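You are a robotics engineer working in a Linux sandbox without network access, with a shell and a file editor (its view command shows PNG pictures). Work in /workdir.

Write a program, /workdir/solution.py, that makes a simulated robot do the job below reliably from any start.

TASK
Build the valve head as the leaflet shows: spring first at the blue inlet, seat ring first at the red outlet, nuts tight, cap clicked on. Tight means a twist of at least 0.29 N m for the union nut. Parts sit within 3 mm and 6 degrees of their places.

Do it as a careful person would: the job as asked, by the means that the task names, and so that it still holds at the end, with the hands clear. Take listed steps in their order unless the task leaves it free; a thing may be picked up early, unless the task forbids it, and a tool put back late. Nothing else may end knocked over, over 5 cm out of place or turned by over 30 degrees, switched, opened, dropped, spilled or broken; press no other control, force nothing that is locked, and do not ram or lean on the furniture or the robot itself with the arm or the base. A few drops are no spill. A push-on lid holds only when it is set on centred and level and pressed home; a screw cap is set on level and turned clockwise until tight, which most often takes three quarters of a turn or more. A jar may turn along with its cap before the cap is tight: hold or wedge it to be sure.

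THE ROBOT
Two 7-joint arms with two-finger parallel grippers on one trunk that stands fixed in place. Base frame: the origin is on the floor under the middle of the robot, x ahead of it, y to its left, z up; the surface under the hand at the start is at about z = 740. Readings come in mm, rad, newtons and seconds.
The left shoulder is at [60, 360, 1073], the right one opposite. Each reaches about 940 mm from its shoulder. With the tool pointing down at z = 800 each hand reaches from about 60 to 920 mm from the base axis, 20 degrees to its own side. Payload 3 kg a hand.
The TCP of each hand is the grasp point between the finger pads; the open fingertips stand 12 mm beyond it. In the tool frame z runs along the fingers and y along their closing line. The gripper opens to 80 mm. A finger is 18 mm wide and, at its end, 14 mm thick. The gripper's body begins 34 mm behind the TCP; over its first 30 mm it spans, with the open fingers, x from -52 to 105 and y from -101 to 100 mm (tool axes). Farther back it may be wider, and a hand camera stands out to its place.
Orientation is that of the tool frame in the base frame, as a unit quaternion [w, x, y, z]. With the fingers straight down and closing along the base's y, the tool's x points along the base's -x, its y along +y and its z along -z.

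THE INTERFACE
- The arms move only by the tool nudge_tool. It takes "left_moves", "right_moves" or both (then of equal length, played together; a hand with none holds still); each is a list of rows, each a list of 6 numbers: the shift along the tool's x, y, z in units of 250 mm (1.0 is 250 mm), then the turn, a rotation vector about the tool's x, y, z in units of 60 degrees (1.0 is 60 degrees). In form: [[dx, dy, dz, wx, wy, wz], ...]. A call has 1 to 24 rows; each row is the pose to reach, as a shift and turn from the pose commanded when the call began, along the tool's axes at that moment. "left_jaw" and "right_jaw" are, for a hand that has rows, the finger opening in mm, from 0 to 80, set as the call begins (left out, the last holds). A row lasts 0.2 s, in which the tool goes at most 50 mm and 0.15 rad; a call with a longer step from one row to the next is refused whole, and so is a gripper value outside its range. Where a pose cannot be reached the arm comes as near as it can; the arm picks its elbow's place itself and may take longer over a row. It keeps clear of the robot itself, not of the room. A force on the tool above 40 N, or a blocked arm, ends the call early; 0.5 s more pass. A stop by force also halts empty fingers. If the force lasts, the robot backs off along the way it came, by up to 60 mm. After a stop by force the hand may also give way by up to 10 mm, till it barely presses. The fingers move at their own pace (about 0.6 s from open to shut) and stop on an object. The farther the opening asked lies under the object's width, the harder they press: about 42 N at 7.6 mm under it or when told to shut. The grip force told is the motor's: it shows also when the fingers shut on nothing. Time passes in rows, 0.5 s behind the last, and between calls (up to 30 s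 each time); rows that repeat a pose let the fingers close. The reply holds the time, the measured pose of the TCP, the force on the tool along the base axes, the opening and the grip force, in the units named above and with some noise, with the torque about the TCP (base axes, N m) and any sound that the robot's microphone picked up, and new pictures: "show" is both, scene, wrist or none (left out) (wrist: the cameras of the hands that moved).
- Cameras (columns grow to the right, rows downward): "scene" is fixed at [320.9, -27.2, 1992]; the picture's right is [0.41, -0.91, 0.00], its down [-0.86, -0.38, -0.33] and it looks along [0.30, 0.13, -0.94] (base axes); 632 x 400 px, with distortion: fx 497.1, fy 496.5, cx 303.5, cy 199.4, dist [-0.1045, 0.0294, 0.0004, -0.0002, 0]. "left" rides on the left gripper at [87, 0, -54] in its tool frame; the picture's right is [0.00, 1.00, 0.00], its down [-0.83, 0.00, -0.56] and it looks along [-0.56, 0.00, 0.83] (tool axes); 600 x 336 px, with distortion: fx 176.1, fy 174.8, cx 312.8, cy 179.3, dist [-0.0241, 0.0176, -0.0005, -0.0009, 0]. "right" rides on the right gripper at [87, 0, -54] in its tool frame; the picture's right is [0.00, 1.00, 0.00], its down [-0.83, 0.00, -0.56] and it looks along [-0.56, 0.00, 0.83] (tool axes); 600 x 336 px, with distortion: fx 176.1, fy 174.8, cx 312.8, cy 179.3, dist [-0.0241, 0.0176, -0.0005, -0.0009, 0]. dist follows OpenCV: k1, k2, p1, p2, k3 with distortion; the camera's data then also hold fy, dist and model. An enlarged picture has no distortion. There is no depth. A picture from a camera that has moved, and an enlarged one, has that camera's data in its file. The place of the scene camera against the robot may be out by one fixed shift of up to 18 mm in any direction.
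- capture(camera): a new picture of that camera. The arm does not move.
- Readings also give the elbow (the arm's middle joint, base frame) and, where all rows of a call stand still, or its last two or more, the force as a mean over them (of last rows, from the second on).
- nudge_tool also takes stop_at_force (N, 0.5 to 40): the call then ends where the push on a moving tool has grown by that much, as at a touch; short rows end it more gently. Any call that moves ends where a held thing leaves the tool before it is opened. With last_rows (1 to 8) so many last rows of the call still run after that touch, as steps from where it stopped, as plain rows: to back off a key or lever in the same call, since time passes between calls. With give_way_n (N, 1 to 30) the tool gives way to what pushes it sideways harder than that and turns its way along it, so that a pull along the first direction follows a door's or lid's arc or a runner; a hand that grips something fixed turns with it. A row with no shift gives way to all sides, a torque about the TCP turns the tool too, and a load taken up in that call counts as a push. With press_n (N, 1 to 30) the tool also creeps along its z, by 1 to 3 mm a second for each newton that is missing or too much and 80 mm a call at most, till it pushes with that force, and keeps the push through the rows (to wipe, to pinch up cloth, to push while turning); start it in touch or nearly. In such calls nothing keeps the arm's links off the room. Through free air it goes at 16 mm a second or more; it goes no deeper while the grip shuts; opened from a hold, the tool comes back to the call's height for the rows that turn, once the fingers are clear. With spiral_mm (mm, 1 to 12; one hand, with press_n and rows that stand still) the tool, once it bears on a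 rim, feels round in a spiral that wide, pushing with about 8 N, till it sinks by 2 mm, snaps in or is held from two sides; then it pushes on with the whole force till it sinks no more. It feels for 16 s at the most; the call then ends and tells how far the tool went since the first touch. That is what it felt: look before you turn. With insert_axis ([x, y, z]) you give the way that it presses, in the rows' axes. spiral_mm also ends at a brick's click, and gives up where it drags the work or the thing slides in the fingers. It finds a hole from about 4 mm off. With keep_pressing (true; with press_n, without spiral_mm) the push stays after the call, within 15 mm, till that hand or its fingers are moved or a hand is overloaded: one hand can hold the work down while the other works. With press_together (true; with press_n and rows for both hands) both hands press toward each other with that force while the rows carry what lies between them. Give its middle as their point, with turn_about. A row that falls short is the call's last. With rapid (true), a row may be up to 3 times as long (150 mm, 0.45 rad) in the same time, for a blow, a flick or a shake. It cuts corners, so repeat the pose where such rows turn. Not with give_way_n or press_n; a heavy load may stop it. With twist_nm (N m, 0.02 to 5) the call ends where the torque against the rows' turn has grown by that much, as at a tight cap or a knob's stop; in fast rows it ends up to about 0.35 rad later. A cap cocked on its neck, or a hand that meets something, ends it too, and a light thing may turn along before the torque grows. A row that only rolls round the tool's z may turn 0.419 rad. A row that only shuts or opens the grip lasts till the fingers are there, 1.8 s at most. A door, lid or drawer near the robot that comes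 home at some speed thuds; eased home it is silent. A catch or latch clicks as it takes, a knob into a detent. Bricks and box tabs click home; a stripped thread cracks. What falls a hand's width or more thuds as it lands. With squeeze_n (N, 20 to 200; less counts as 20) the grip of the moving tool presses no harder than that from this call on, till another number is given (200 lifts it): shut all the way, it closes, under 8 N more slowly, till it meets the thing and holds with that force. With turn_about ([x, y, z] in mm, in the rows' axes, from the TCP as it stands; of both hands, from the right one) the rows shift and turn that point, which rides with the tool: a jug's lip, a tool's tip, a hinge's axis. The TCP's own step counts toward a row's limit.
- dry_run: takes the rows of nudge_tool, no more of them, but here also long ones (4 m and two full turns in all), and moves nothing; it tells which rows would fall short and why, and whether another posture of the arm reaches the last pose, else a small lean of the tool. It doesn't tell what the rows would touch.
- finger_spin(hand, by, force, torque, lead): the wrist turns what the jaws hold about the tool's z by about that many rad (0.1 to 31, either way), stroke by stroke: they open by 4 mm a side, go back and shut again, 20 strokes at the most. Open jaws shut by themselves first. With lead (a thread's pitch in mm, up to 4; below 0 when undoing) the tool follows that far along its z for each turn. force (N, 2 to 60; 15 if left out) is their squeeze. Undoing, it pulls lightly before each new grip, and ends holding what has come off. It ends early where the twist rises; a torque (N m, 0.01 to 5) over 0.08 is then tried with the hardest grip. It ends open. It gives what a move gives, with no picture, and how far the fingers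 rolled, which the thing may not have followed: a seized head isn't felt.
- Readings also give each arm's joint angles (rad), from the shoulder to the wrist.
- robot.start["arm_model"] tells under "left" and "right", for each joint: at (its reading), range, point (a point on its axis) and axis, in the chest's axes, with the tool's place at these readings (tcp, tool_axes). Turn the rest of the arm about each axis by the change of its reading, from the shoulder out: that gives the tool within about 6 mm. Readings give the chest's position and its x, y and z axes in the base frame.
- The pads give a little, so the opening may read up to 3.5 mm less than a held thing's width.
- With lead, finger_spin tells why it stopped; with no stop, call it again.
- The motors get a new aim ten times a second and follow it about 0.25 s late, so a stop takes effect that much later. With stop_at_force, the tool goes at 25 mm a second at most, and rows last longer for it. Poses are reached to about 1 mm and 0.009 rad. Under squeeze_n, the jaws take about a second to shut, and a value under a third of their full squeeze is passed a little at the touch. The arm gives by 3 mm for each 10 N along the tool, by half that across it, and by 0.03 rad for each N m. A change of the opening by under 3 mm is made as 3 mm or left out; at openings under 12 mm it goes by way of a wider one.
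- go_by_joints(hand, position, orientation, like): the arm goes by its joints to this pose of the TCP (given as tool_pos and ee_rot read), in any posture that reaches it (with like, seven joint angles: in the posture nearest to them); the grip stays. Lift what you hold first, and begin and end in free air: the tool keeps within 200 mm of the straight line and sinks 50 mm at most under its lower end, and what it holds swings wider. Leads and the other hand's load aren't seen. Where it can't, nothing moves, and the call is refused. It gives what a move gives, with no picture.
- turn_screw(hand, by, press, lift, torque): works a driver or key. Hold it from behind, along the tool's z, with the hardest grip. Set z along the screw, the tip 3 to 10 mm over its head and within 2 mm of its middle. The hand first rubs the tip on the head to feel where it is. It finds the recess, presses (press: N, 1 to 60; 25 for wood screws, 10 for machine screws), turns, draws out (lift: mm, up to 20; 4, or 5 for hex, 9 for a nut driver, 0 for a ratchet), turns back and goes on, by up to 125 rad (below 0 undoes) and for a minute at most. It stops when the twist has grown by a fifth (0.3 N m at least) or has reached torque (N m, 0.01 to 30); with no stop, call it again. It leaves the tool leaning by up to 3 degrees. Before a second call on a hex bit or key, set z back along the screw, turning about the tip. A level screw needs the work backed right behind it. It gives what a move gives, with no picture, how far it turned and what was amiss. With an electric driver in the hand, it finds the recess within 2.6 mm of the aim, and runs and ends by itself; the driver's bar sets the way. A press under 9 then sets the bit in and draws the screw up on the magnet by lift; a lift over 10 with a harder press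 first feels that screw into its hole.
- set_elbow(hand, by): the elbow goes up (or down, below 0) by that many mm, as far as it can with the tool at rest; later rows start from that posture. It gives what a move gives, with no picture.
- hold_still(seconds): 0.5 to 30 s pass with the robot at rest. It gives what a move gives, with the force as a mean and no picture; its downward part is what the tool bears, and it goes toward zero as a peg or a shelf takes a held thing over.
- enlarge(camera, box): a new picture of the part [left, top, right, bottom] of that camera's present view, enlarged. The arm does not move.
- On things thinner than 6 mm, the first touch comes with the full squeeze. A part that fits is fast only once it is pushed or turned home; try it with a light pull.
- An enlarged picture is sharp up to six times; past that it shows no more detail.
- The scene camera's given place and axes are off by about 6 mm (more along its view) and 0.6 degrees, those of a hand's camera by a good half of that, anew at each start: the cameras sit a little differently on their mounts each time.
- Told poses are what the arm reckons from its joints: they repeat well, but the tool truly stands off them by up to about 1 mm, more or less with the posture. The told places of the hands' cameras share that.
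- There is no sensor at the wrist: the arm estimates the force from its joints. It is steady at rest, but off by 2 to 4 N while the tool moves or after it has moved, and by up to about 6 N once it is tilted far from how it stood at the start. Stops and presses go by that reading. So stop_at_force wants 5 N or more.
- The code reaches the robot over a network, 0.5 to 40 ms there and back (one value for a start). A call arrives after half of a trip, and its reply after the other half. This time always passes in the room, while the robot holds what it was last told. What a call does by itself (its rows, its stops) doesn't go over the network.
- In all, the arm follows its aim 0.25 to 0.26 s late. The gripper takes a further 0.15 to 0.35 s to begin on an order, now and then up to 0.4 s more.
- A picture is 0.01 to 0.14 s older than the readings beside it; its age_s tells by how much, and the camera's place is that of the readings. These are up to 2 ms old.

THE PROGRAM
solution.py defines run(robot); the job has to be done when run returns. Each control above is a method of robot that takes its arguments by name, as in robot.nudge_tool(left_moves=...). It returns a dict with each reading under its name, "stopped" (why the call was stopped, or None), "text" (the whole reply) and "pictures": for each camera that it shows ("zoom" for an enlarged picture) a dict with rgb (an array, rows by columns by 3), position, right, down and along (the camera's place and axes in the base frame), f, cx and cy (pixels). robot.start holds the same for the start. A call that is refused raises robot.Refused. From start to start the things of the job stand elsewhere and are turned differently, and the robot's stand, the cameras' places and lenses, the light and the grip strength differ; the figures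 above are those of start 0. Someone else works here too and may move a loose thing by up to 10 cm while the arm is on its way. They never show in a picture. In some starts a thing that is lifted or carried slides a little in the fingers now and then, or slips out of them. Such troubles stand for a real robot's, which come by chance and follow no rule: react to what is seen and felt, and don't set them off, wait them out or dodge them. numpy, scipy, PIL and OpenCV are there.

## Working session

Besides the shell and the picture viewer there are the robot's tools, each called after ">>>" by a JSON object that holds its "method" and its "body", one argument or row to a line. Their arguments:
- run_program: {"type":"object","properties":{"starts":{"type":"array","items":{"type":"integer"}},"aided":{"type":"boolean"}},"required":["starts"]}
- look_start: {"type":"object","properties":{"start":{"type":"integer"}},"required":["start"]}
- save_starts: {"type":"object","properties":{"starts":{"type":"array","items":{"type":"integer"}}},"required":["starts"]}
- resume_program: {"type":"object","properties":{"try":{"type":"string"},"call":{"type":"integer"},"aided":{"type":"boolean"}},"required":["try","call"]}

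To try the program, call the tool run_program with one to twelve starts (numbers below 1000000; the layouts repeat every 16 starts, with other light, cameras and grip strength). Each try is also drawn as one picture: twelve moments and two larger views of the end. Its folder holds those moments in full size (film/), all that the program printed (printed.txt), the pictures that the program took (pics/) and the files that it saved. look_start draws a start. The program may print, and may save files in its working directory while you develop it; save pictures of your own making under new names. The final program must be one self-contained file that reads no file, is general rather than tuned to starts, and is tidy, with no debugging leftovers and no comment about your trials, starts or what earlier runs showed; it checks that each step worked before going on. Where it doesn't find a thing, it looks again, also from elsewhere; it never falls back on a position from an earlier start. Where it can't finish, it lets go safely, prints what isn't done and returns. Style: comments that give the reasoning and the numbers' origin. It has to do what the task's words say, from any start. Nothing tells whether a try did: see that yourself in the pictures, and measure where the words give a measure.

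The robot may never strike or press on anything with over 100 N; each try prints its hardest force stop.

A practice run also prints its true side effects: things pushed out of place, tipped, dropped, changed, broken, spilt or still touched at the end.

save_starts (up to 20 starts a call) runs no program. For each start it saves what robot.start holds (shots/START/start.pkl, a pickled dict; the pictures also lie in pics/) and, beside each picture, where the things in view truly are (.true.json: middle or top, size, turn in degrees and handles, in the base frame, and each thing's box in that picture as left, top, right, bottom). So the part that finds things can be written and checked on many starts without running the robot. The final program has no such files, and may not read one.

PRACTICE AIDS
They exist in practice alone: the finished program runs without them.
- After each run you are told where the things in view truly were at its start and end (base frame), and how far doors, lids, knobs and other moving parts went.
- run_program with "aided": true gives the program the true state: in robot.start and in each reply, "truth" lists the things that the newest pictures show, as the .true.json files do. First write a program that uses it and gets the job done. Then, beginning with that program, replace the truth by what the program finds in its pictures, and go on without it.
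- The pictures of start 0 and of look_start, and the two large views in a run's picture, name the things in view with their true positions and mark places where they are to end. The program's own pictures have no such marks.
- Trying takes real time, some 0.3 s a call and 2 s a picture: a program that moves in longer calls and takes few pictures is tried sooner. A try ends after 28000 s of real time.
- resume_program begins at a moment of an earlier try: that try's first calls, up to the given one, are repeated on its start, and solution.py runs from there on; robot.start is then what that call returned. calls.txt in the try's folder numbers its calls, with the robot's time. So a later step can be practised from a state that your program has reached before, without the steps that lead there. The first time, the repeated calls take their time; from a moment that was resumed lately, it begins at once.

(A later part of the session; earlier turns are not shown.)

View /workdir/pics/m.png

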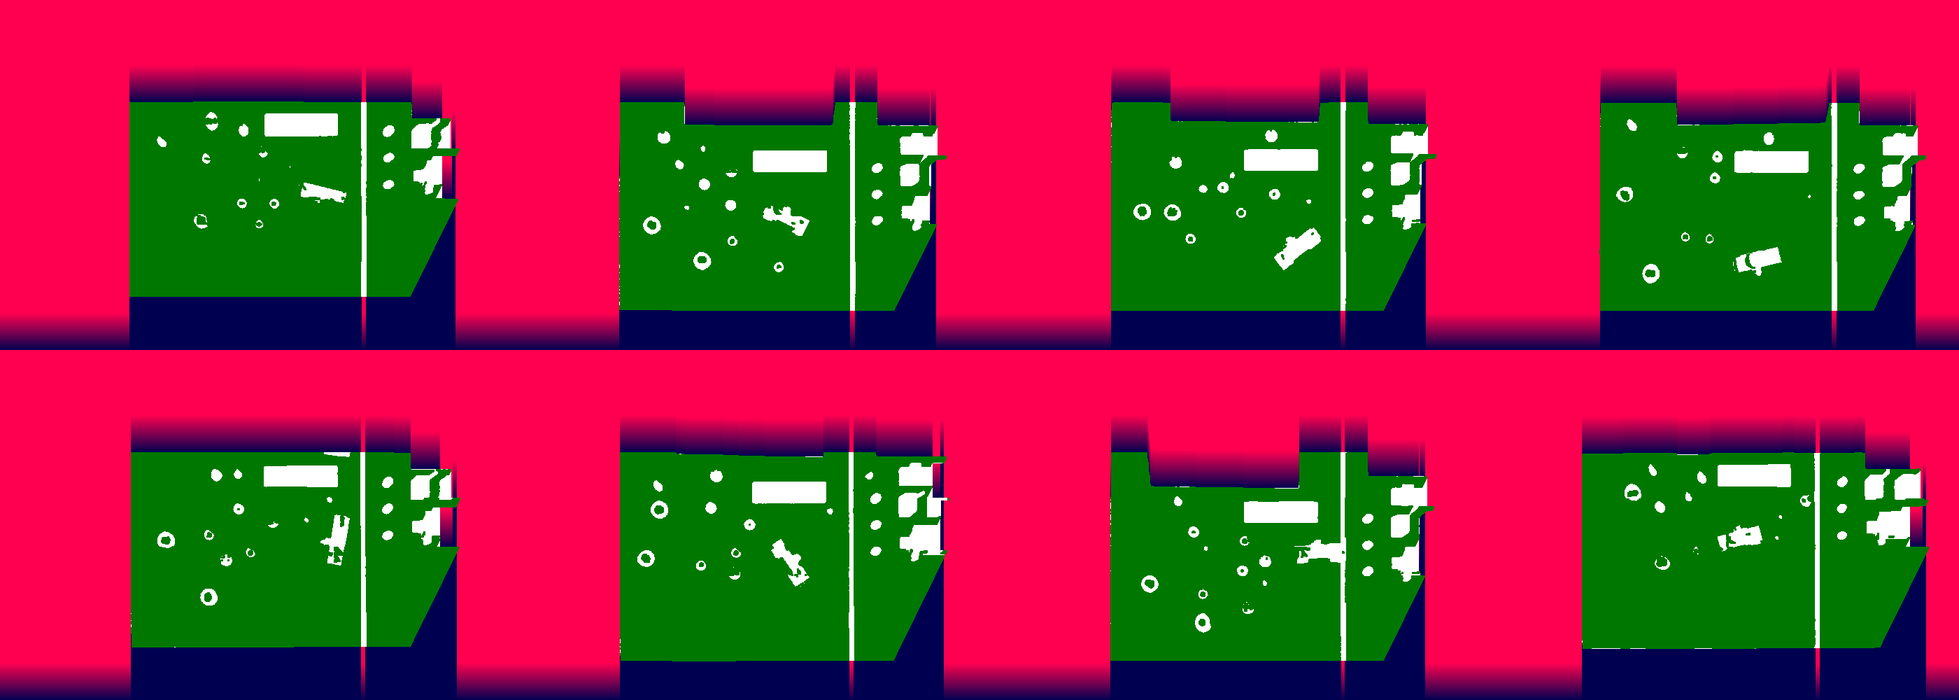

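```bash
cd /workdir; ls; ls src dev; cat src/a_vision.py
```

```text
dev
pics
runs
shots
solution.py
src
start0
dev:
base.py
base2.py
cal6.npy
e1.py
e10.py
e11.py
e12.py
e13.py
e14.py
e2.py
e3.py
e4.py
e5.py
e6.py
e7.py
e8.py
e9.py
g1.py
g2.py
g3.py
g4.py
geo.py
hx.py
hx2.py
ld.py
mont.py
t1.py
t2.py
t3.py
vis0.py
vt.py

src:
a_vision.py
b_robot.py
c_bench.py
import itertools

import cv2
import numpy as np
from scipy import ndimage
from scipy.optimize import least_squares
from scipy.spatial.transform import Rotation

EX, EY, UP = np.eye(3)


def turn(degrees):
    """Rotation matrix (or a stack of them) from a rotation vector in degrees."""
    return Rotation.from_rotvec(np.asarray(degrees, float), degrees=True).as_matrix()


def turn_of(matrix):
    """Rotation vector in degrees of a rotation matrix."""
    return Rotation.from_matrix(matrix).as_rotvec(degrees=True)


def turn_onto(a, b):
    """The shortest rotation that takes the unit vector a onto b."""
    axis = np.cross(a, b)
    return turn(unit(axis) * angle(a, b))


def norm(v):
    return np.linalg.norm(v, axis=-1)


def unit(v):
    return v / np.maximum(norm(v), 1e-9)[..., None]


def angle(a, b):
    return float(np.degrees(np.arccos(np.clip(unit(a) @ unit(b), -1, 1))))


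def level(v):
    """A vector without its height."""
    return v * np.array([1.0, 1.0, 0.0])


def heading(v):
    return float(np.degrees(np.arctan2(v[1], v[0])))


def toward(degrees):
    return turn(UP * degrees) @ EX


def circle(radius, height, count):
    """Points and tangents of a level circle about the z axis."""
    a = np.arange(count) * 2 * np.pi / count
    c, s = np.cos(a), np.sin(a)
    return np.c_[radius * c, radius * s, np.full(count, height)], np.c_[-s, c, 0 * a]


# ---------------------------------------------------------------- the parts' shapes

class Turned:
    """A part that is round about its z axis, with the origin half way up.

    `section` is its half section as (radius, height over the foot), anticlockwise; a third
    number marks the corners that show as a circle in a picture.
    """
    feature = "edge"
    CELL = 0.25

    def __init__(self, name, colour, section):
        self.name, self.colour = name, colour
        corners = np.array([c[:2] for c in section], float)
        self.radius, self.height = corners.max(0)
        drawn = np.zeros((int(self.height / self.CELL) + 9, int(self.radius / self.CELL) + 9), np.uint8)
        cv2.fillPoly(drawn, [np.round(corners / self.CELL + [0, 4]).astype(np.int32)], 1)
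        # Pared by half a millimetre, so that a surface does not hide its own edges.
        self.solid = cv2.erode(drawn, np.ones((5, 5), np.uint8)) > 0
        corners -= [0, self.height / 2]
        rims = [circle(r, z, max(16, int(2.2 * r))) for (r, z), c in zip(corners, section) if len(c) > 2]
        self.rim, self.rim_along = map(np.vstack, zip(*rims))
        self.walls, skin, facing = [], [], []
        for (r0, z0), (r1, z1) in zip(corners, np.roll(corners, -1, 0)):
            if z1 - z0 > 5 and abs(r1 - r0) < 1:
                self.walls += [((r0 + r1) / 2, z) for z in np.arange(z0 + 1.5, z1 - 1, 3)]
            if np.hypot(r1 - r0, z1 - z0) > 3 and r0 + r1 > 0:
                skin.append(circle((r0 + r1) / 2, (z0 + z1) / 2, 12)[0])
                facing.append(unit(circle(z1 - z0, r0 - r1, 12)[0]))
        self.skin, self.facing = np.vstack(skin), np.vstack(facing)

    def outline(self, eye):
        """Points and tangents of the lines to be expected from `eye` (own frame)."""
        points, along = [self.rim], [self.rim_along]
        for r, z in self.walls:
            if np.hypot(*eye[:2]) > 2 * r:
                a = np.arctan2(eye[1], eye[0]) + np.array([1, -1]) * np.arccos(r / np.hypot(*eye[:2]))
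                points.append(np.c_[r * np.cos(a), r * np.sin(a), [z, z]])
                along.append([UP, UP])
        return np.vstack(points), np.vstack(along)

    def surface(self, eye):
        """Points and normals on its larger faces."""
        return self.skin, self.facing

    def contains(self, points):
        col = (np.hypot(points[..., 0], points[..., 1]) / self.CELL + 0.5).astype(int)
        row = ((points[..., 2] + self.height / 2) / self.CELL + 4.5).astype(int)
        return self.solid[row.clip(0, len(self.solid) - 1), col.clip(0, self.solid.shape[1] - 1)]


class Ball:
    name, colour, feature, radius, height = "ball", "dark", "edge", 11.0, 22.0

    def outline(self, eye):
        points, along = circle(10.7, 1.0, 40)       # its dark outline looks 0.3 mm smaller than it is
        frame = turn_onto(UP, unit(eye))
        return points @ frame.T, along @ frame.T

    def surface(self, eye):
        points = circle(8.0, 7.5, 12)[0] @ turn_onto(UP, unit(eye)).T
        return points, unit(points)

    def contains(self, points):
        return norm(points) < self.radius - 0.5


class Spring:
    """A barrel spring of 6.5 turns. Its wire shows as a bright line, not as two edges."""
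    name, colour, feature, radius, height = "spring", "wire", "line", 15.0, 21.0

    def __init__(self):
        t = np.linspace(0, 6.5, 170)
        r = np.interp(np.minimum(t, 6.5 - t), [0.9, 2.0], [10.35, 14.05])
        z = np.interp(t, [0.7, 5.8], [-9.6, 9.6])
        self.wire = np.c_[r * np.cos(2 * np.pi * t), r * np.sin(2 * np.pi * t), z]
        self.along = unit(np.gradient(self.wire, axis=0))

    def outline(self, eye):
        return self.wire, self.along

    def surface(self, eye):
        return self.wire[::5], unit(eye - self.wire[::5])

    def contains(self, points):
        return np.zeros(points.shape[:-1], bool)


class Fingers:
    """The two fingers in the tool frame, as things that hide what lies behind them."""

    def __init__(self, gap):
        self.gap = gap

    def contains(self, points):
        side = np.abs(points[..., 1]) - self.gap / 2
        return (np.abs(points[..., 0]) < 10) & (side > 0.3) & (side < 25) & (points[..., 2] < 13)


# The sizes were measured in enlarged pictures of the parts, to about 0.1 mm.
SPRING, BALL = Spring(), Ball()
RING = Turned("seat ring", "white", [
    (7.4, 1.7, 1), (8.9, 0), (14.3, 0), (15, 0.9, 1), (15, 11.1, 1), (14.3, 12), (8.9, 12), (7.4, 10.3, 1)])
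GASKET = Turned("gasket", "red", [
    (11.9, 0.6, 1), (12.4, 0), (17.4, 0), (18, 0.6, 1), (18, 3.4, 1), (17.4, 4), (12.4, 4), (11.9, 3.4, 1)])
TAIL = Turned("hose tail", "metal", [
    (6.9, 0, 1), (17.9, 0, 1), (17.9, 7, 1), (10.1, 7, 1), (10.1, 40), (9, 44.4, 1), (8.5, 45), (6.9, 44.8, 1)])
NOZZLE = Turned("nozzle", "metal", [
    (3.9, 0, 1), (17.9, 0, 1), (17.9, 7, 1), (9.5, 7, 1), (9.5, 25, 1), (6, 28), (5.9, 52.8, 1), (5.2, 54),
    (3.9, 53.8, 1)])
NUT = Turned("union nut", "metal", [
    (22.3, 0, 1), (26, 0), (27, 1, 1), (27, 17), (26.1, 18, 1), (11.45, 17.6, 1), (11.45, 14), (22.3, 14)])
CAP = Turned("cap", "yellow", [
    (6.4, 0, 1), (9.5, 0, 1), (9.5, 18.3, 1), (8.1, 20, 1), (0, 20), (0, 15.5), (6.4, 15.5)])
PORT = Turned("port", "metal", [
    (5.85, 0), (22, 0), (22, 25), (22.01, 38), (22, 65.1), (21.3, 66, 1), (19.5, 66, 1), (18.4, 64.8, 1), (18.4, 60),
    (16.6, 60, 1), (15.4, 58.8, 1), (15.4, 14), (5.85, 14)])
PORT.walls = []         # its polished side mirrors the mat and shows no outline
LOOSE = (SPRING, RING, BALL, GASKET, TAIL, NOZZLE, NUT, CAP)


class Thing:
    """A shape at a place: its middle and its axes in the base frame, and how well it matched."""

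    def __init__(self, shape, at, axes=np.eye(3), score=0.0):
        self.shape, self.at, self.axes, self.score = shape, np.array(at, float), axes, score

    @property
    def axis(self):
        return self.axes[:, 2]

    @property
    def tilt(self):
        return angle(self.axis, UP)

    def own(self, points):
        return (points - self.at) @ self.axes

    def placed(self, points):
        return points @ self.axes.T + self.at


# ---------------------------------------------------------------- pictures

MAT_TINT = np.array([-0.26, -0.11])     # log(R/G) and log(B/G) of the green mat, less those of grey


def tint(rgb):
    """log(R/G), log(B/G) and log(G): a colour cast or the exposure only shifts these."""
    r, g, b = np.moveaxis(np.log(cv2.GaussianBlur(rgb.astype(np.float32), (0, 0), 0.8) + 4), 2, 0)
    return np.dstack([r - g, b - g, g])


class View:
    """An enlarged picture (it has no distortion) and the camera that took it."""

    def __init__(self, picture, mount, mat, fingers):
        self.rgb, self.f = picture["rgb"], picture["f"]
        self.middle = np.array([picture["cx"], picture["cy"]])
        u, _, vt = np.linalg.svd(np.c_[picture["right"], picture["down"], picture["along"]])
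        self.told = np.array(picture["position"], float), u @ vt
        self.mat, self.fingers, self.fields = mat, fingers, {}
        self.correct(mount)

    def correct(self, mount):
        """Apply the camera's error on its mount: shift (mm) and turn (degrees) in its own axes."""
        at, axes = self.told
        self.eye, self.axes = at + axes @ mount[:3], axes @ turn(mount[3:])

    def pixel(self, points):
        q = (points - self.eye) @ self.axes
        return self.middle + self.f * q[..., :2] / np.maximum(q[..., 2:], 1.0)

    def shows(self, points, margin=2):
        p = self.pixel(points)
        return ((p > margin) & (p < np.array(self.rgb.shape[1::-1]) - 1 - margin)).all(-1)

    def scale(self, point):
        """Pixels to the millimetre at that point."""
        return self.f / max((point - self.eye) @ self.axes[:, 2], 1.0)

    def sample(self, image, points):
        """The image's values at a (rows, columns, 3) array of points."""
        return cv2.remap(image, self.pixel(points).astype(np.float32), None, cv2.INTER_LINEAR)

    def unhidden(self, points, things):
        """Which points are in the picture, with none of the things and no finger before them."""
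        rays = points[:, None] + unit(self.eye - points)[:, None] * np.arange(0.8, 64, 1.2)[:, None]
        seen = self.shows(points)
        for thing in (*things, self.fingers):
            seen &= ~thing.shape.contains(thing.own(rays)).any(1)
        return seen

    def paint(self, colour):
        """Mask of the pixels of that colour, judged against the mat's tint in this camera."""
        if colour not in self.fields:
            shade = tint(self.rgb)
            red, blue = np.moveaxis(shade[..., :2] - self.mat + MAT_TINT, 2, 0)
            is_mat = np.hypot(red - MAT_TINT[0], blue - MAT_TINT[1]) < 0.13
            light = shade[..., 2] - np.median(shade[..., 2][is_mat] if is_mat.mean() > 0.05 else shade[..., 2])
            grey = (np.hypot(red, blue) < 0.2) & ~is_mat
            masks = dict(mat=is_mat, metal=grey & (light > -0.5), wire=grey, white=grey & (light > 0.3),
                         dark=grey & (light < -0.35), red=(red > 0.5) & (red > -blue),
                         yellow=(blue < -0.6) & (red < 0.45), blue=(blue > 0.3) & (red < -0.2))
            self.fields.update({name: mask.astype(np.float32) for name, mask in masks.items()})
        return self.fields[colour]

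    def lines(self, feature):
        """Thin lines of weight 0 to 1 as complex numbers, with twice their normal's angle.

        Doubling the angle makes light-to-dark and dark-to-light alike, as it must be for
        polished metal, and lets unordered clutter cancel out.
        """
        image = cv2.GaussianBlur(np.sqrt(self.rgb.astype(np.float32) / 255 + 0.02), (0, 0), 0.9)
        if feature == "edge":
            square = ((cv2.Sobel(image, -1, 1, 0) + 1j * cv2.Sobel(image, -1, 0, 1)) ** 2).mean(2) / 64
            strength, slope = np.sqrt(np.abs(square)), np.sqrt(square) * 2e4
            thin = cv2.Canny(slope.real.astype(np.int16), slope.imag.astype(np.int16), 30, 30, L2gradient=True) > 0
        else:
            grey = cv2.GaussianBlur(image.mean(2), (0, 0), 0.7)
            xx, yy, xy = (cv2.Sobel(grey, -1, *order) / 4 for order in ((2, 0), (0, 2), (1, 1)))
            square = -(xx - yy + 2j * xy)
            strength = np.maximum(np.abs(square) - xx - yy, 0) / 2 * (xx + yy < 0)
            across = np.exp(0.5j * np.angle(square))
            rows, cols = np.indices(grey.shape, np.float32)
            thin = np.all([strength >= cv2.remap(strength, cols + s * across.real, rows + s * across.imag,
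                                                 cv2.INTER_LINEAR) for s in (1, -1)], axis=0)
        grain = np.percentile(np.sqrt(np.abs(square)) if feature == "edge" else np.abs(square), 30)
        weight = np.clip((strength - 2 * grain) / max(4 * grain, 0.008), 0, 1)
        return thin * weight * np.exp(1j * np.angle(square))

    def field(self, feature, blur):
        """The lines smeared by about `blur` pixels, scaled so that a clear one peaks at 1."""
        step = max(0, round(2 * np.log2(blur / 0.9)))
        if feature not in self.fields:
            lines = self.lines(feature)
            self.fields[feature] = np.dstack([lines.real, lines.imag]).astype(np.float32)
        if (feature, step) not in self.fields:
            sigma = 0.9 * 2 ** (step / 2)
            self.fields[feature, step] = cv2.GaussianBlur(self.fields[feature], (0, 0), sigma) * 2.5 * sigma
        return self.fields[feature, step]


class Matcher:
    """Scores small moves of a thing: the share of its visible outline that the views confirm."""

    def __init__(self, thing, views, others=()):
        self.thing, self.seen = thing, []
        for view in views:
            points, along = thing.shape.outline(thing.own(view.eye))
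            points, along = thing.placed(points), along @ thing.axes.T
            keep = view.unhidden(points, [thing, *others])
            if keep.sum() >= 12:
                points = points[keep]
                x, y = unit(view.pixel(points + 0.05 * along[keep]) - view.pixel(points)).T
                self.seen.append((view, points - thing.at, np.c_[y * y - x * x, -2 * x * y]))

    def scores(self, moves, blur):
        """`moves` are rows of a shift (mm) and a turn about the middle (degrees); blur in mm."""
        total, count = np.zeros(len(moves)), 1e-9
        turns = turn(moves[:, 3:]).transpose(0, 2, 1) if moves[:, 3:].any() else np.eye(3)
        for view, points, normal in self.seen:
            field = view.field(self.thing.shape.feature, blur * view.scale(self.thing.at))
            found = view.sample(field, points @ turns + (self.thing.at + moves[:, :3])[:, None])
            total += np.minimum((found * normal).sum(2), 1).sum(1)
            count += len(points)
        return total / count

    def moved(self, move, score):
        return Thing(self.thing.shape, self.thing.at + move[:3], turn(move[3:]) @ self.thing.axes, float(score))


def shifts(*vectors):
    return [np.r_[v, 0, 0, 0] for v in vectors]


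def turns(*vectors):
    return [np.r_[0, 0, 0, v] for v in vectors]


def search(thing, views, reach, others=(), plane=(EX, EY), step=0.8):
    """The best match on a grid of places round the thing; a spring is also tried all round."""
    ticks = np.arange(-round(reach / step), round(reach / step) + 1) * step
    grid = np.array(list(itertools.product(ticks, ticks))) @ np.array(shifts(*plane))
    best = []
    for spin in range(0, 360, 30 if thing.shape is SPRING else 360):
        matcher = Matcher(Thing(thing.shape, thing.at, thing.axes @ turn(UP * spin)), views, others)
        scores = matcher.scores(grid, 0.7 * step)
        best.append(matcher.moved(grid[scores.argmax()], scores.max()))
    return max(best, key=lambda t: t.score)


def refine(thing, views, freedoms=(), others=(), plane=(EX, EY)):
    """Climb to the best match near the thing, in the plane and along the further freedoms.

    Each freedom is a move of the size by which the thing may be off. Random moves are drawn
    round the best ones so far, which copes with freedoms that look much alike in a picture.
    """
    moves = shifts(*(0.6 * v for v in plane)) + list(freedoms)
    if thing.shape is SPRING:
        moves += turns(12 * thing.axis)
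    moves = np.array(moves)
    dice = np.random.default_rng(0)
    spread = np.eye(len(moves))
    for blur in (0.7, 0.4, 0.22):
        matcher, middle = Matcher(thing, views, others), np.zeros(len(moves))
        for _ in range(4):
            trials = dice.multivariate_normal(middle, spread, 40 * len(moves))
            best = trials[np.argsort(-matcher.scores(trials @ moves, blur))[:len(trials) // 7]]
            spread = 0.3 * spread + (best - middle).T @ (best - middle) / len(best)
            middle = best.mean(0)
        thing = matcher.moved(middle @ moves, matcher.scores((middle @ moves)[None], 0.3)[0])
    return thing
```

```bash
cd /workdir; cat src/b_robot.py; cat src/c_bench.py
```

```text
# ---------------------------------------------------------------- the hands

DOWN = np.diag([-1.0, 1.0, -1.0])       # fingers down, closing along y, camera toward the robot
TIP = 12.0                              # the fingertips stand this far beyond the TCP
CAMERA = np.array([87.0, 0.0, -54.0])


def posture(yaw, pitch=0.0):
    """The tool's axes, closing line level. A positive pitch lowers the camera's side."""
    return turn(UP * yaw) @ turn(-EY * pitch) @ DOWN


def slab(xs, ys, zs):
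    """Points 5 mm apart over a box given as (from, to) along each axis."""
    return np.array(list(itertools.product(*(np.linspace(a, b, int((b - a) / 5) + 1) for a, b in (xs, ys, zs)))))


# What of the hand can meet something from above or from the side, in the tool frame: the
# gripper's bar, its box, the camera with its bracket, and the wrist.
HULL = np.vstack([slab((-22, 22), (-101, 101), (-34, -34)), slab((-33, 33), (-102, 102), (-60, -60)),
                  slab((-53, -33), (-18, 18), (-45, -45)), slab((-53, -53), (-18, 18), (-90, -50)),
                  slab((66, 106), (-17, 17), (-38, -38)), slab((108, 108), (-17, 17), (-75, -40)),
                  slab((33, 66), (-10, 10), (-70, -70)), *(circle(r, z, 40)[0] for r, z in ((55, -120), (75, -200)))])


def fingers(gap):
    """Points on the fingertips and, wider, on the fingers' backs."""
    one = np.vstack([slab((-9, 9), (0, 15), (TIP, TIP)), slab((-10, 10), (16, 26), (-15, -15))]) + EY * gap / 2
    return np.vstack([one, one * [1, -1, 1]])


class Rig:
    """The robot, its newest readings and the sounds it has heard."""

    def __init__(self, robot):
        self.robot, self.reading, self.heard = robot, robot.start, ""

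    def call(self, name, **arguments):
        reply = getattr(self.robot, name)(**arguments)
        if "left_tool_pos" in reply:
            self.reading = reply
        self.heard += "".join(line for line in reply["text"].splitlines() if line.startswith("heard"))
        return reply


class Hand:
    """One arm with its gripper and camera."""

    def __init__(self, rig, side):
        self.rig, self.side = rig, side
        self.sign = 1 if side == "left" else -1
        self.shoulder = np.array([60.0, 360.0 * self.sign, 1073.0])
        self.aim = self.at, self.axes       # the commanded pose, from which rows are reckoned
        picture = rig.robot.start["pictures"][side]
        self.lens = picture["f"], np.array([picture["cx"], picture["cy"]]), np.array(picture["rgb"].shape[1::-1])
        self.camera_axes = self.axes.T @ np.c_[picture["right"], picture["down"], picture["along"]]
        self.mount, self.mat, self.calibrated = np.zeros(6), MAT_TINT, False

    def read(self, name):
        return np.array(self.rig.reading[f"{self.side}_{name}"], float)

    @property
    def at(self):
        return self.read("tool_pos")

    @property
    def axes(self):
        return Rotation.from_quat(np.roll(self.read("ee_rot"), -1)).as_matrix()

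    @property
    def gap(self):
        return float(self.read("finger_gap"))

    # The last joint stands at about (yaw - bearing from the shoulder), mirrored for the right
    # arm, and runs from -209 to 119 degrees. Paths are laid in that angle so as never to wrap.
    def split(self, at, axes):
        """A tool orientation as the last joint's angle and a lean (a level rotation vector)."""
        lean = turn_onto(-UP, axes[:, 2])
        roll = self.sign * (heading(-lean.T @ axes[:, 0]) - heading(at - self.shoulder))
        return (roll + 225) % 360 - 225, turn_of(lean)

    def join(self, at, roll, lean):
        return turn(lean) @ posture(self.sign * roll + heading(at - self.shoulder))

    def reaches(self, at, axes):
        """From the arm's links: the wrist lies 207 mm behind the TCP and 88 mm to the side,
        and at most 719 mm from the shoulder. Some 10 mm and 20 degrees are kept in hand."""
        z = axes[:, 2]
        flange = at - 207 * z - self.shoulder
        wrist = flange - 88 * unit(flange - (flange @ z) * z)
        return 230 < norm(wrist) < 708 and -188 < self.split(at, axes)[0] < 98

    def line(self, start, end, step=45.0, turn_step=8.0):
        """The poses of a straight move, one to a row."""
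        (roll0, lean0), (roll1, lean1) = self.split(*start), self.split(*end)
        swing = abs(roll1 - roll0) + norm(lean1 - lean0) + angle(level(start[0] - self.shoulder),
                                                                 level(end[0] - self.shoulder))
        count = int(max(norm(end[0] - start[0]) / step, swing / turn_step)) + 1
        poses = []
        for share in np.arange(1, count + 1) / count:
            at = start[0] + share * (end[0] - start[0])
            poses.append((at, self.join(at, roll0 + share * (roll1 - roll0), lean0 + share * (lean1 - lean0))))
        return poses

    def play(self, poses, trust=0.3, jaw=None, **options):
        """Run through the poses; False if the move was stopped.

        The commanded pose is not told, so it is reckoned, and drawn toward the measured one by
        the share `trust`. In touch that is 0, or the arm's give would be asked for again and again.
        """
        if jaw is not None:
            options[f"{self.side}_jaw"] = float(jaw)
        for first in range(0, len(poses), 24):
            (at, axes), part = self.aim, poses[first:first + 24]
            rows = [np.r_[(p - at) @ axes / 250, turn_of(axes.T @ r) / 60].tolist() for p, r in part]
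            reply = self.rig.call("nudge_tool", **{f"{self.side}_moves": rows}, **options)
            if reply["stopped"]:
                self.aim = self.at, self.axes
                return False
            at, axes = part[-1]
            self.aim = at + trust * (self.at - at), turn(trust * turn_of(self.axes @ axes.T)) @ axes
        return True

    def move(self, at, axes=None, step=45.0, turn_step=8.0, **options):
        """A straight move, with one more row to come to rest in."""
        poses = self.line(self.aim, (at, self.aim[1] if axes is None else axes), step, turn_step)
        return self.play(poses + poses[-1:], **options)

    def feel(self, at, axes=None, step=4.0, force=7.0, trust=0.3):
        """A slow move that ends at a touch (the force reading is off by up to 4 N while moving)."""
        return self.move(at, axes, step, trust=trust, stop_at_force=force)

    def settle(self, at, axes, within=0.45):
        """Joint friction leaves the tool up to 1 mm off its aim: correct that in small moves."""
        for _ in range(6):
            if norm(level(at - self.at)) < within and abs(at[2] - self.at[2]) < within:
                break
            self.move(at, axes, trust=0.6)

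    def open(self, gap):
        self.play([self.aim] * 2, trust=0, jaw=gap)

    def shut(self, force):
        """Close with that force and wait till the fingers stand."""
        for _ in range(4):
            self.play([self.aim] * 2, trust=0, jaw=0, squeeze_n=force)
            if self.read("grip_force") > 10:
                break

    def look(self, point, radius):
        """An enlarged picture that takes in `radius` mm round the point."""
        f, middle, size = self.lens
        q = ((point - self.at) @ self.axes - CAMERA) @ self.camera_axes
        half = np.array([1.8, 1.0]) * np.clip(f * radius * norm(q) / q[2] ** 2, 28, size[1] / 2.1)
        centre = np.clip(middle + f * q[:2] / q[2], half, size - half)
        reply = self.rig.call("enlarge", camera=self.side, box=np.r_[centre - half, centre + half].tolist())
        return View(reply["pictures"]["zoom"], self.mount, self.mat, Thing(Fingers(self.gap), self.at, self.axes))


def viewpoint(target, axes, distance, slant):
    """Where the TCP must be for the camera to see the target `slant` degrees off the fingers'
    direction. The picture is free from -9 degrees to 47, where the fingertips begin."""
    return target - axes @ (CAMERA + distance * (turn(-EY * slant) @ UP))


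# ---------------------------------------------------------------- the bench

class Bench:
    """What is known of the bench: its height, its free mat, and the things on it."""
    CORNER, CELL, SIZE = np.array([200.0, -500.0]), 2.0, (500, 700)

    def __init__(self):
        self.top = 740.0        # as told, till a fingertip has measured it
        self.mat = {}           # the mat's tint, by camera
        self.loose, self.ports, self.fitted = [], {}, {"blue": [], "red": []}
        self.places = np.dstack(np.meshgrid(*map(np.arange, self.SIZE), indexing="ij")) * self.CELL + self.CORNER

    def cell(self, points):
        index = np.round((points[..., :2] - self.CORNER) / self.CELL).astype(int)
        return tuple(np.moveaxis(index.clip(0, np.array(self.SIZE) - 1), -1, 0))

    def from_above(self, views, colour, height):
        """For each cell at that height over the bench: how many views show it, and how many in that colour."""
        points = np.dstack([self.places, np.full(self.SIZE, self.top + height)])
        return (sum(view.shows(points) for view in views),
                sum(view.sample(view.paint(colour), points) for view in views))

    def chart(self, views):
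        """Mark what is not mat. Areas broader than any part are the leaflets and the walls."""
        free = self.from_above(views, "mat", 0)[1] > 0.6
        free = cv2.morphologyEx(free.astype(np.uint8), cv2.MORPH_OPEN, np.ones((3, 3))) > 0
        broad = cv2.morphologyEx((~free).astype(np.uint8), cv2.MORPH_OPEN, np.ones((45, 45))) > 0
        # Before the bench's front edge there is only air. A leaflet leans back from its foot by
        # about 25 degrees, so a broad thing is taken to rise by 2.4 mm for each mm behind its front.
        behind_edge = (np.cumsum(free, 0) > 20) | (free.sum(0) <= 20)
        self.tall = np.cumsum(broad & behind_edge, 0) * self.CELL * 2.4 * broad
        self.broad, self.clutter = broad, ~free & ~broad
```

```bash
cd /workdir; cat dev/ld.py dev/vt.py dev/t3.py; cat solution.py | head -150
```

```text
import pickle,glob,numpy as np
def rundir(s): return f'/workdir/runs/{"018" if s<8 else "019"}_start{s}'
def load(s):
    return pickle.load(open(rundir(s)+'/shots.pkl','rb')), pickle.load(open(rundir(s)+'/things.pkl','rb'))
import sys,time; sys.path.insert(0,'/workdir/dev')
from ld import *; from mont import mont
for f in sorted(glob.glob('/workdir/src/[a-y]_*.py')): exec(compile(open(f).read(),f,'exec'))
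NAMES={'valve spring':SPRING,'valve ball':BALL,'seat ring':RING,'red gasket':GASKET,'barbed hose tail':TAIL,'filling nozzle':NOZZLE,'union nut':NUT,'nozzle cap':CAP}
def qmat(q): return Rotation.from_quat([q[1],q[2],q[3],q[0]]).as_matrix()
def mkview(sh,mount=np.zeros(6),mat=MAT_TINT):
    st=sh['state']; h=sh['hand']
    return View(sh['pic'],mount,mat,Thing(Fingers(st[h+'_finger_gap']),st[h+'_tool_pos'],qmat(st[h+'_ee_rot'])))
def draw(v,things,others=(),half=30,size=380,centre=None):
    c=v.pixel(things[0].at if centre is None else centre); k=size/(2*half*v.scale(things[0].at if centre is None else centre))
    M=np.array([[k,0,size/2-k*c[0]],[0,k,size/2-k*c[1]]]); im=cv2.warpAffine(v.rgb,M,(size,size),flags=cv2.INTER_CUBIC)
    for t in things:
        for _,pts,_ in Matcher(t,[v],others).seen:
            for u in v.pixel(pts+t.at): cv2.circle(im,tuple(np.round((M@np.r_[u,1])*16).astype(int)),20,(255,0,255),-1,cv2.LINE_AA,4)
    return im
def closeups(s):
    S,T=load(s); out=[]; i=9
    for t in T:
        if t['name'] in NAMES:
            n=2 if 'gasket' in t['name'] else 1
            out.append((t,S[i:i+n])); i+=n
    return S,T,out
from vt import *
ims=[]
for s in range(0,16,2):
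    S,T,C=closeups(s); V=[mkview(x) for x in S[:9]]
    mat=np.median([np.median(tint(v.rgb)[...,:2].reshape(-1,2),0) for v in V],0)
    for v in V: v.mat=mat
    b=Bench(); t0=time.time(); b.chart(V); print(time.time()-t0)
    im=np.zeros((*b.SIZE,3),np.uint8); im[...,1]=120*~b.broad; im[b.clutter]=255; im[...,0][b.broad]=np.clip(b.tall[b.broad],0,255); im[...,2][b.broad]=80
    ims.append(im[::-1,::-1].copy())
mont(ims,'/workdir/pics/m.png',4,0.7)
import numpy as np, pickle, time, cv2
from scipy.spatial.transform import Rotation as Rot
DOWN = np.diag([-1.0, 1.0, -1.0])
def rz(a): return Rot.from_rotvec([0,0,a]).as_matrix()
def ry(a): return Rot.from_rotvec([0,a,0]).as_matrix()
def ori(yaw=0.0, tilt=0.0):
    # tilt>0: fingers lean forward (away from camera side)
    return rz(np.radians(yaw)) @ ry(-np.radians(tilt)) @ DOWN
def qmat(q): return Rot.from_quat([q[1],q[2],q[3],q[0]]).as_matrix()
class Bot:
    def __init__(s, robot):
        s.r = robot; s.last = robot.start; s.shots=[]
    def pose(s,h):
        return np.array(s.last[h+'_tool_pos'],float), qmat(s.last[h+'_ee_rot'])
    def call(s,name,**k):
        t=time.time()
        r=getattr(s.r,name)(**k)
        if 'left_tool_pos' in r: s.last=r
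        s.dt=time.time()-t
        return r
    def move(s,h,p=None,R=None,jaw=None,step=40,hold=0,**k):
        p0,R0=s.pose(h)
        p=p0 if p is None else np.array(p,float); R=R0 if R is None else R
        d=R0.T@(p-p0); w=Rot.from_matrix(R0.T@R).as_rotvec()
        n=int(max(1,np.ceil(np.linalg.norm(d)/step),np.ceil(np.linalg.norm(w)/0.14)))
        if n+hold>24:
            f=(24-hold)/n*0.99
            s.move(h,p0+f*(p-p0),R0@Rot.from_rotvec(w*f).as_matrix(),jaw,step,0,**k)
            return s.move(h,p,R,jaw,step,hold,**k)
        rows=[list(np.r_[d*i/n/250,w*i/n/(np.pi/3)]) for i in range(1,n+1)]
        rows+= [rows[-1]]*hold
        a={h+'_moves':[[float(v) for v in r] for r in rows]}
        if jaw is not None: a[h+'_jaw']=jaw
        r=s.call('nudge_tool',**a,**k)
        p1,R1=s.pose(h)
        print(f"move {h} t={r['clock']:.1f} real {s.dt:.1f} err {np.round(p1-p,2)} ang {np.degrees(Rot.from_matrix(R1@R.T).as_rotvec()).round(2)} gap {r[h+'_finger_gap']} gf {r[h+'_grip_force']} F {r[h+'_ft_force']} stop {r['stopped']}")
        return r
    def shot(s,h,box=None,tag='',cam=None):
        cam=cam or h
        r=s.call('capture',camera=cam) if box is None else s.call('enlarge',camera=cam,box=[float(b) for b in box])
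        pic=r['pictures'][cam if box is None else 'zoom']
        s.shots.append(dict(pic=pic,tag=tag,hand=h,cam=cam,box=box,state={k:v for k,v in s.last.items() if k not in('pictures','arm_model')},truth=r.get('truth')))
        print('shot',len(s.shots)-1,tag,f'real {s.dt:.1f}',{k:v for k,v in pic.items() if k in('f','cx','cy')},pic['rgb'].shape)
        return pic
    def save(s): pickle.dump(s.shots,open('shots.pkl','wb'))
    def project(s,h,X):
        p,R=s.pose(h)
        c=R.T@(np.array(X,float)-p)-np.array([87,0,-54.])
        u=np.array([c[1],c@[-.828,0,-.561],c@[-.561,0,.828]])
        return 312.8+176.1*u[0]/u[2],179.3+174.8*u[1]/u[2],u[2]
    def zoom_at(s,h,X,rad,tag=''):
        u,v,z=s.project(h,X); r=176*rad/z
        return s.shot(h,[max(0,u-r),max(0,v-r),min(600,u+r),min(336,v+r)],tag)
class Arm:
    def __init__(s,b,h):
        s.b=b; s.h=h; s.cp,s.cR=b.pose(h)
    @property
    def p(s): return s.b.pose(s.h)[0]
    @property
    def R(s): return s.b.pose(s.h)[1]
    def rd(s,k): return s.b.last[s.h+'_'+k]
    def rows(s,poses,jaw=None,free=True,quiet=False,**k):
        rows=[[float(v) for v in np.r_[s.cR.T@(p-s.cp)/250,Rot.from_matrix(s.cR.T@R).as_rotvec()/(np.pi/3)]] for p,R in poses]
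        a={s.h+'_moves':rows}
        if jaw is not None: a[s.h+'_jaw']=jaw
        r=s.b.call('nudge_tool',**a,**k)
        p,R=poses[-1]
        if r['stopped'] or 'press_n' in k: s.cp,s.cR=s.p,s.R
        else:
            s.cp,s.cR=p.copy(),R.copy()
            if free:
                s.cp=p+0.3*(s.p-p); s.cR=Rot.from_rotvec(0.3*Rot.from_matrix(s.R@R.T).as_rotvec()).as_matrix()@R
        extra=[l for l in r['text'].split('\n') if not l.startswith(('left','right','chest','clock','stops so far'))]
        print(f"mv t={r['clock']:.1f} e {np.round(s.p-p,1)} a {np.degrees(Rot.from_matrix(s.R@R.T).as_rotvec()).round(1)} z {s.p[2]} gap {s.rd('finger_gap')} {s.rd('grip_force')} F {s.rd('ft_force')} T {s.rd('torque')} {extra}")
        return r
    def go(s,p=None,R=None,step=40,astep=0.14,hold=0,**k):
        p=s.cp if p is None else np.array(p,float); R=s.cR if R is None else R
        while True:
            p0,R0=s.cp,s.cR
            w=Rot.from_matrix(R0.T@R).as_rotvec()
            n=int(max(1,np.ceil(np.linalg.norm(p-p0)/step),np.ceil(np.linalg.norm(w)/astep)))
            poses=[(p0+(p-p0)*i/n,R0@Rot.from_rotvec(w*i/n).as_matrix()) for i in range(1,n+1)]+[(p,R)]*hold
            r=s.rows(poses[:24],**k)
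            if len(poses)<=24 or r['stopped']: return r
    def settle(s,p,R,tol=0.4,ztol=0.6,n=8):
        for i in range(n):
            e=p-s.p
            if np.linalg.norm(e[:2])<tol and abs(e[2])<ztol: break
            s.go(p,R)
    def travel(s,p,R,z=870,jaw=None):
        if s.p[2]<z-2: s.go([s.cp[0],s.cp[1],z])
        s.go([p[0],p[1],z],R,jaw=jaw)
        if abs(p[2]-z)>1: s.go(p,R)
import builtins
def run(robot):
    global print
    real=builtins.print; print=lambda *a,**k:None
    b=Bot(robot); h='left'; a=Arm(b,h)
    r=Arm(b,'right'); r.go([400,-450,1080],ori(0))
    things={}
    def note():
        for t in b.shots[-1]['truth']:
            things[(t['name'],*t['centre'][:2])]=t
    for i,x in enumerate((430,570,700)):
        for y in (360,160,-30)[::(-1)**i]:
            a.go([x,y,1020],ori(0))
            b.shot(h,[160,35,460,201],'survey'); note()
            if np.linalg.norm(a.p-[x,y,1020])>3: real('short',x,y,a.p)
    S=np.array([60,360.])
    def pose(P,hz,dyaw=0,tilt=0):
        d=P[:2]-S; az=np.degrees(np.arctan2(d[1],d[0])); D=np.linalg.norm(d)
        back=max(0,D-770); yaw=dyaw
        p=np.r_[P[:2]-back*d/D,P[2]+hz]
        if back>0 : yaw=az+dyaw
        p[1]=min(p[1],420); p[0]=min(p[0],800)
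        return p,ori(yaw,tilt)
    T=list(things.values())
    body=[t for t in T if 'body' in t['name']][0]
    u=np.array([np.cos(np.radians(body['yaw'])),np.sin(np.radians(body['yaw'])),0])
    for t in T:
        n=t['name']
        if not any(k in n for k in('valve spring','valve ball','seat ring','red gasket','hose tail','filling','union nut','nozzle cap')): continue
        P=np.array(t['centre'],float)
        p,R=pose(P,110); a.go([a.cp[0],a.cp[1],max(a.cp[2],880)]); a.go([p[0],p[1],880],R)
        b.zoom_at(h,P,45,n)
        if 'gasket' in n:
            p,R=pose(P,110,50); a.go([p[0],p[1],880],R); b.zoom_at(h,P,40,n)
    C=np.array(body['centre'],float); C[2]=806
    a.go([C[0],C[1],930],ori(0)); b.zoom_at(h,C,70,'body')
    b.save(); pickle.dump(T,open('things.pkl','wb')); real('elbow',a.rd('elbow'))
```

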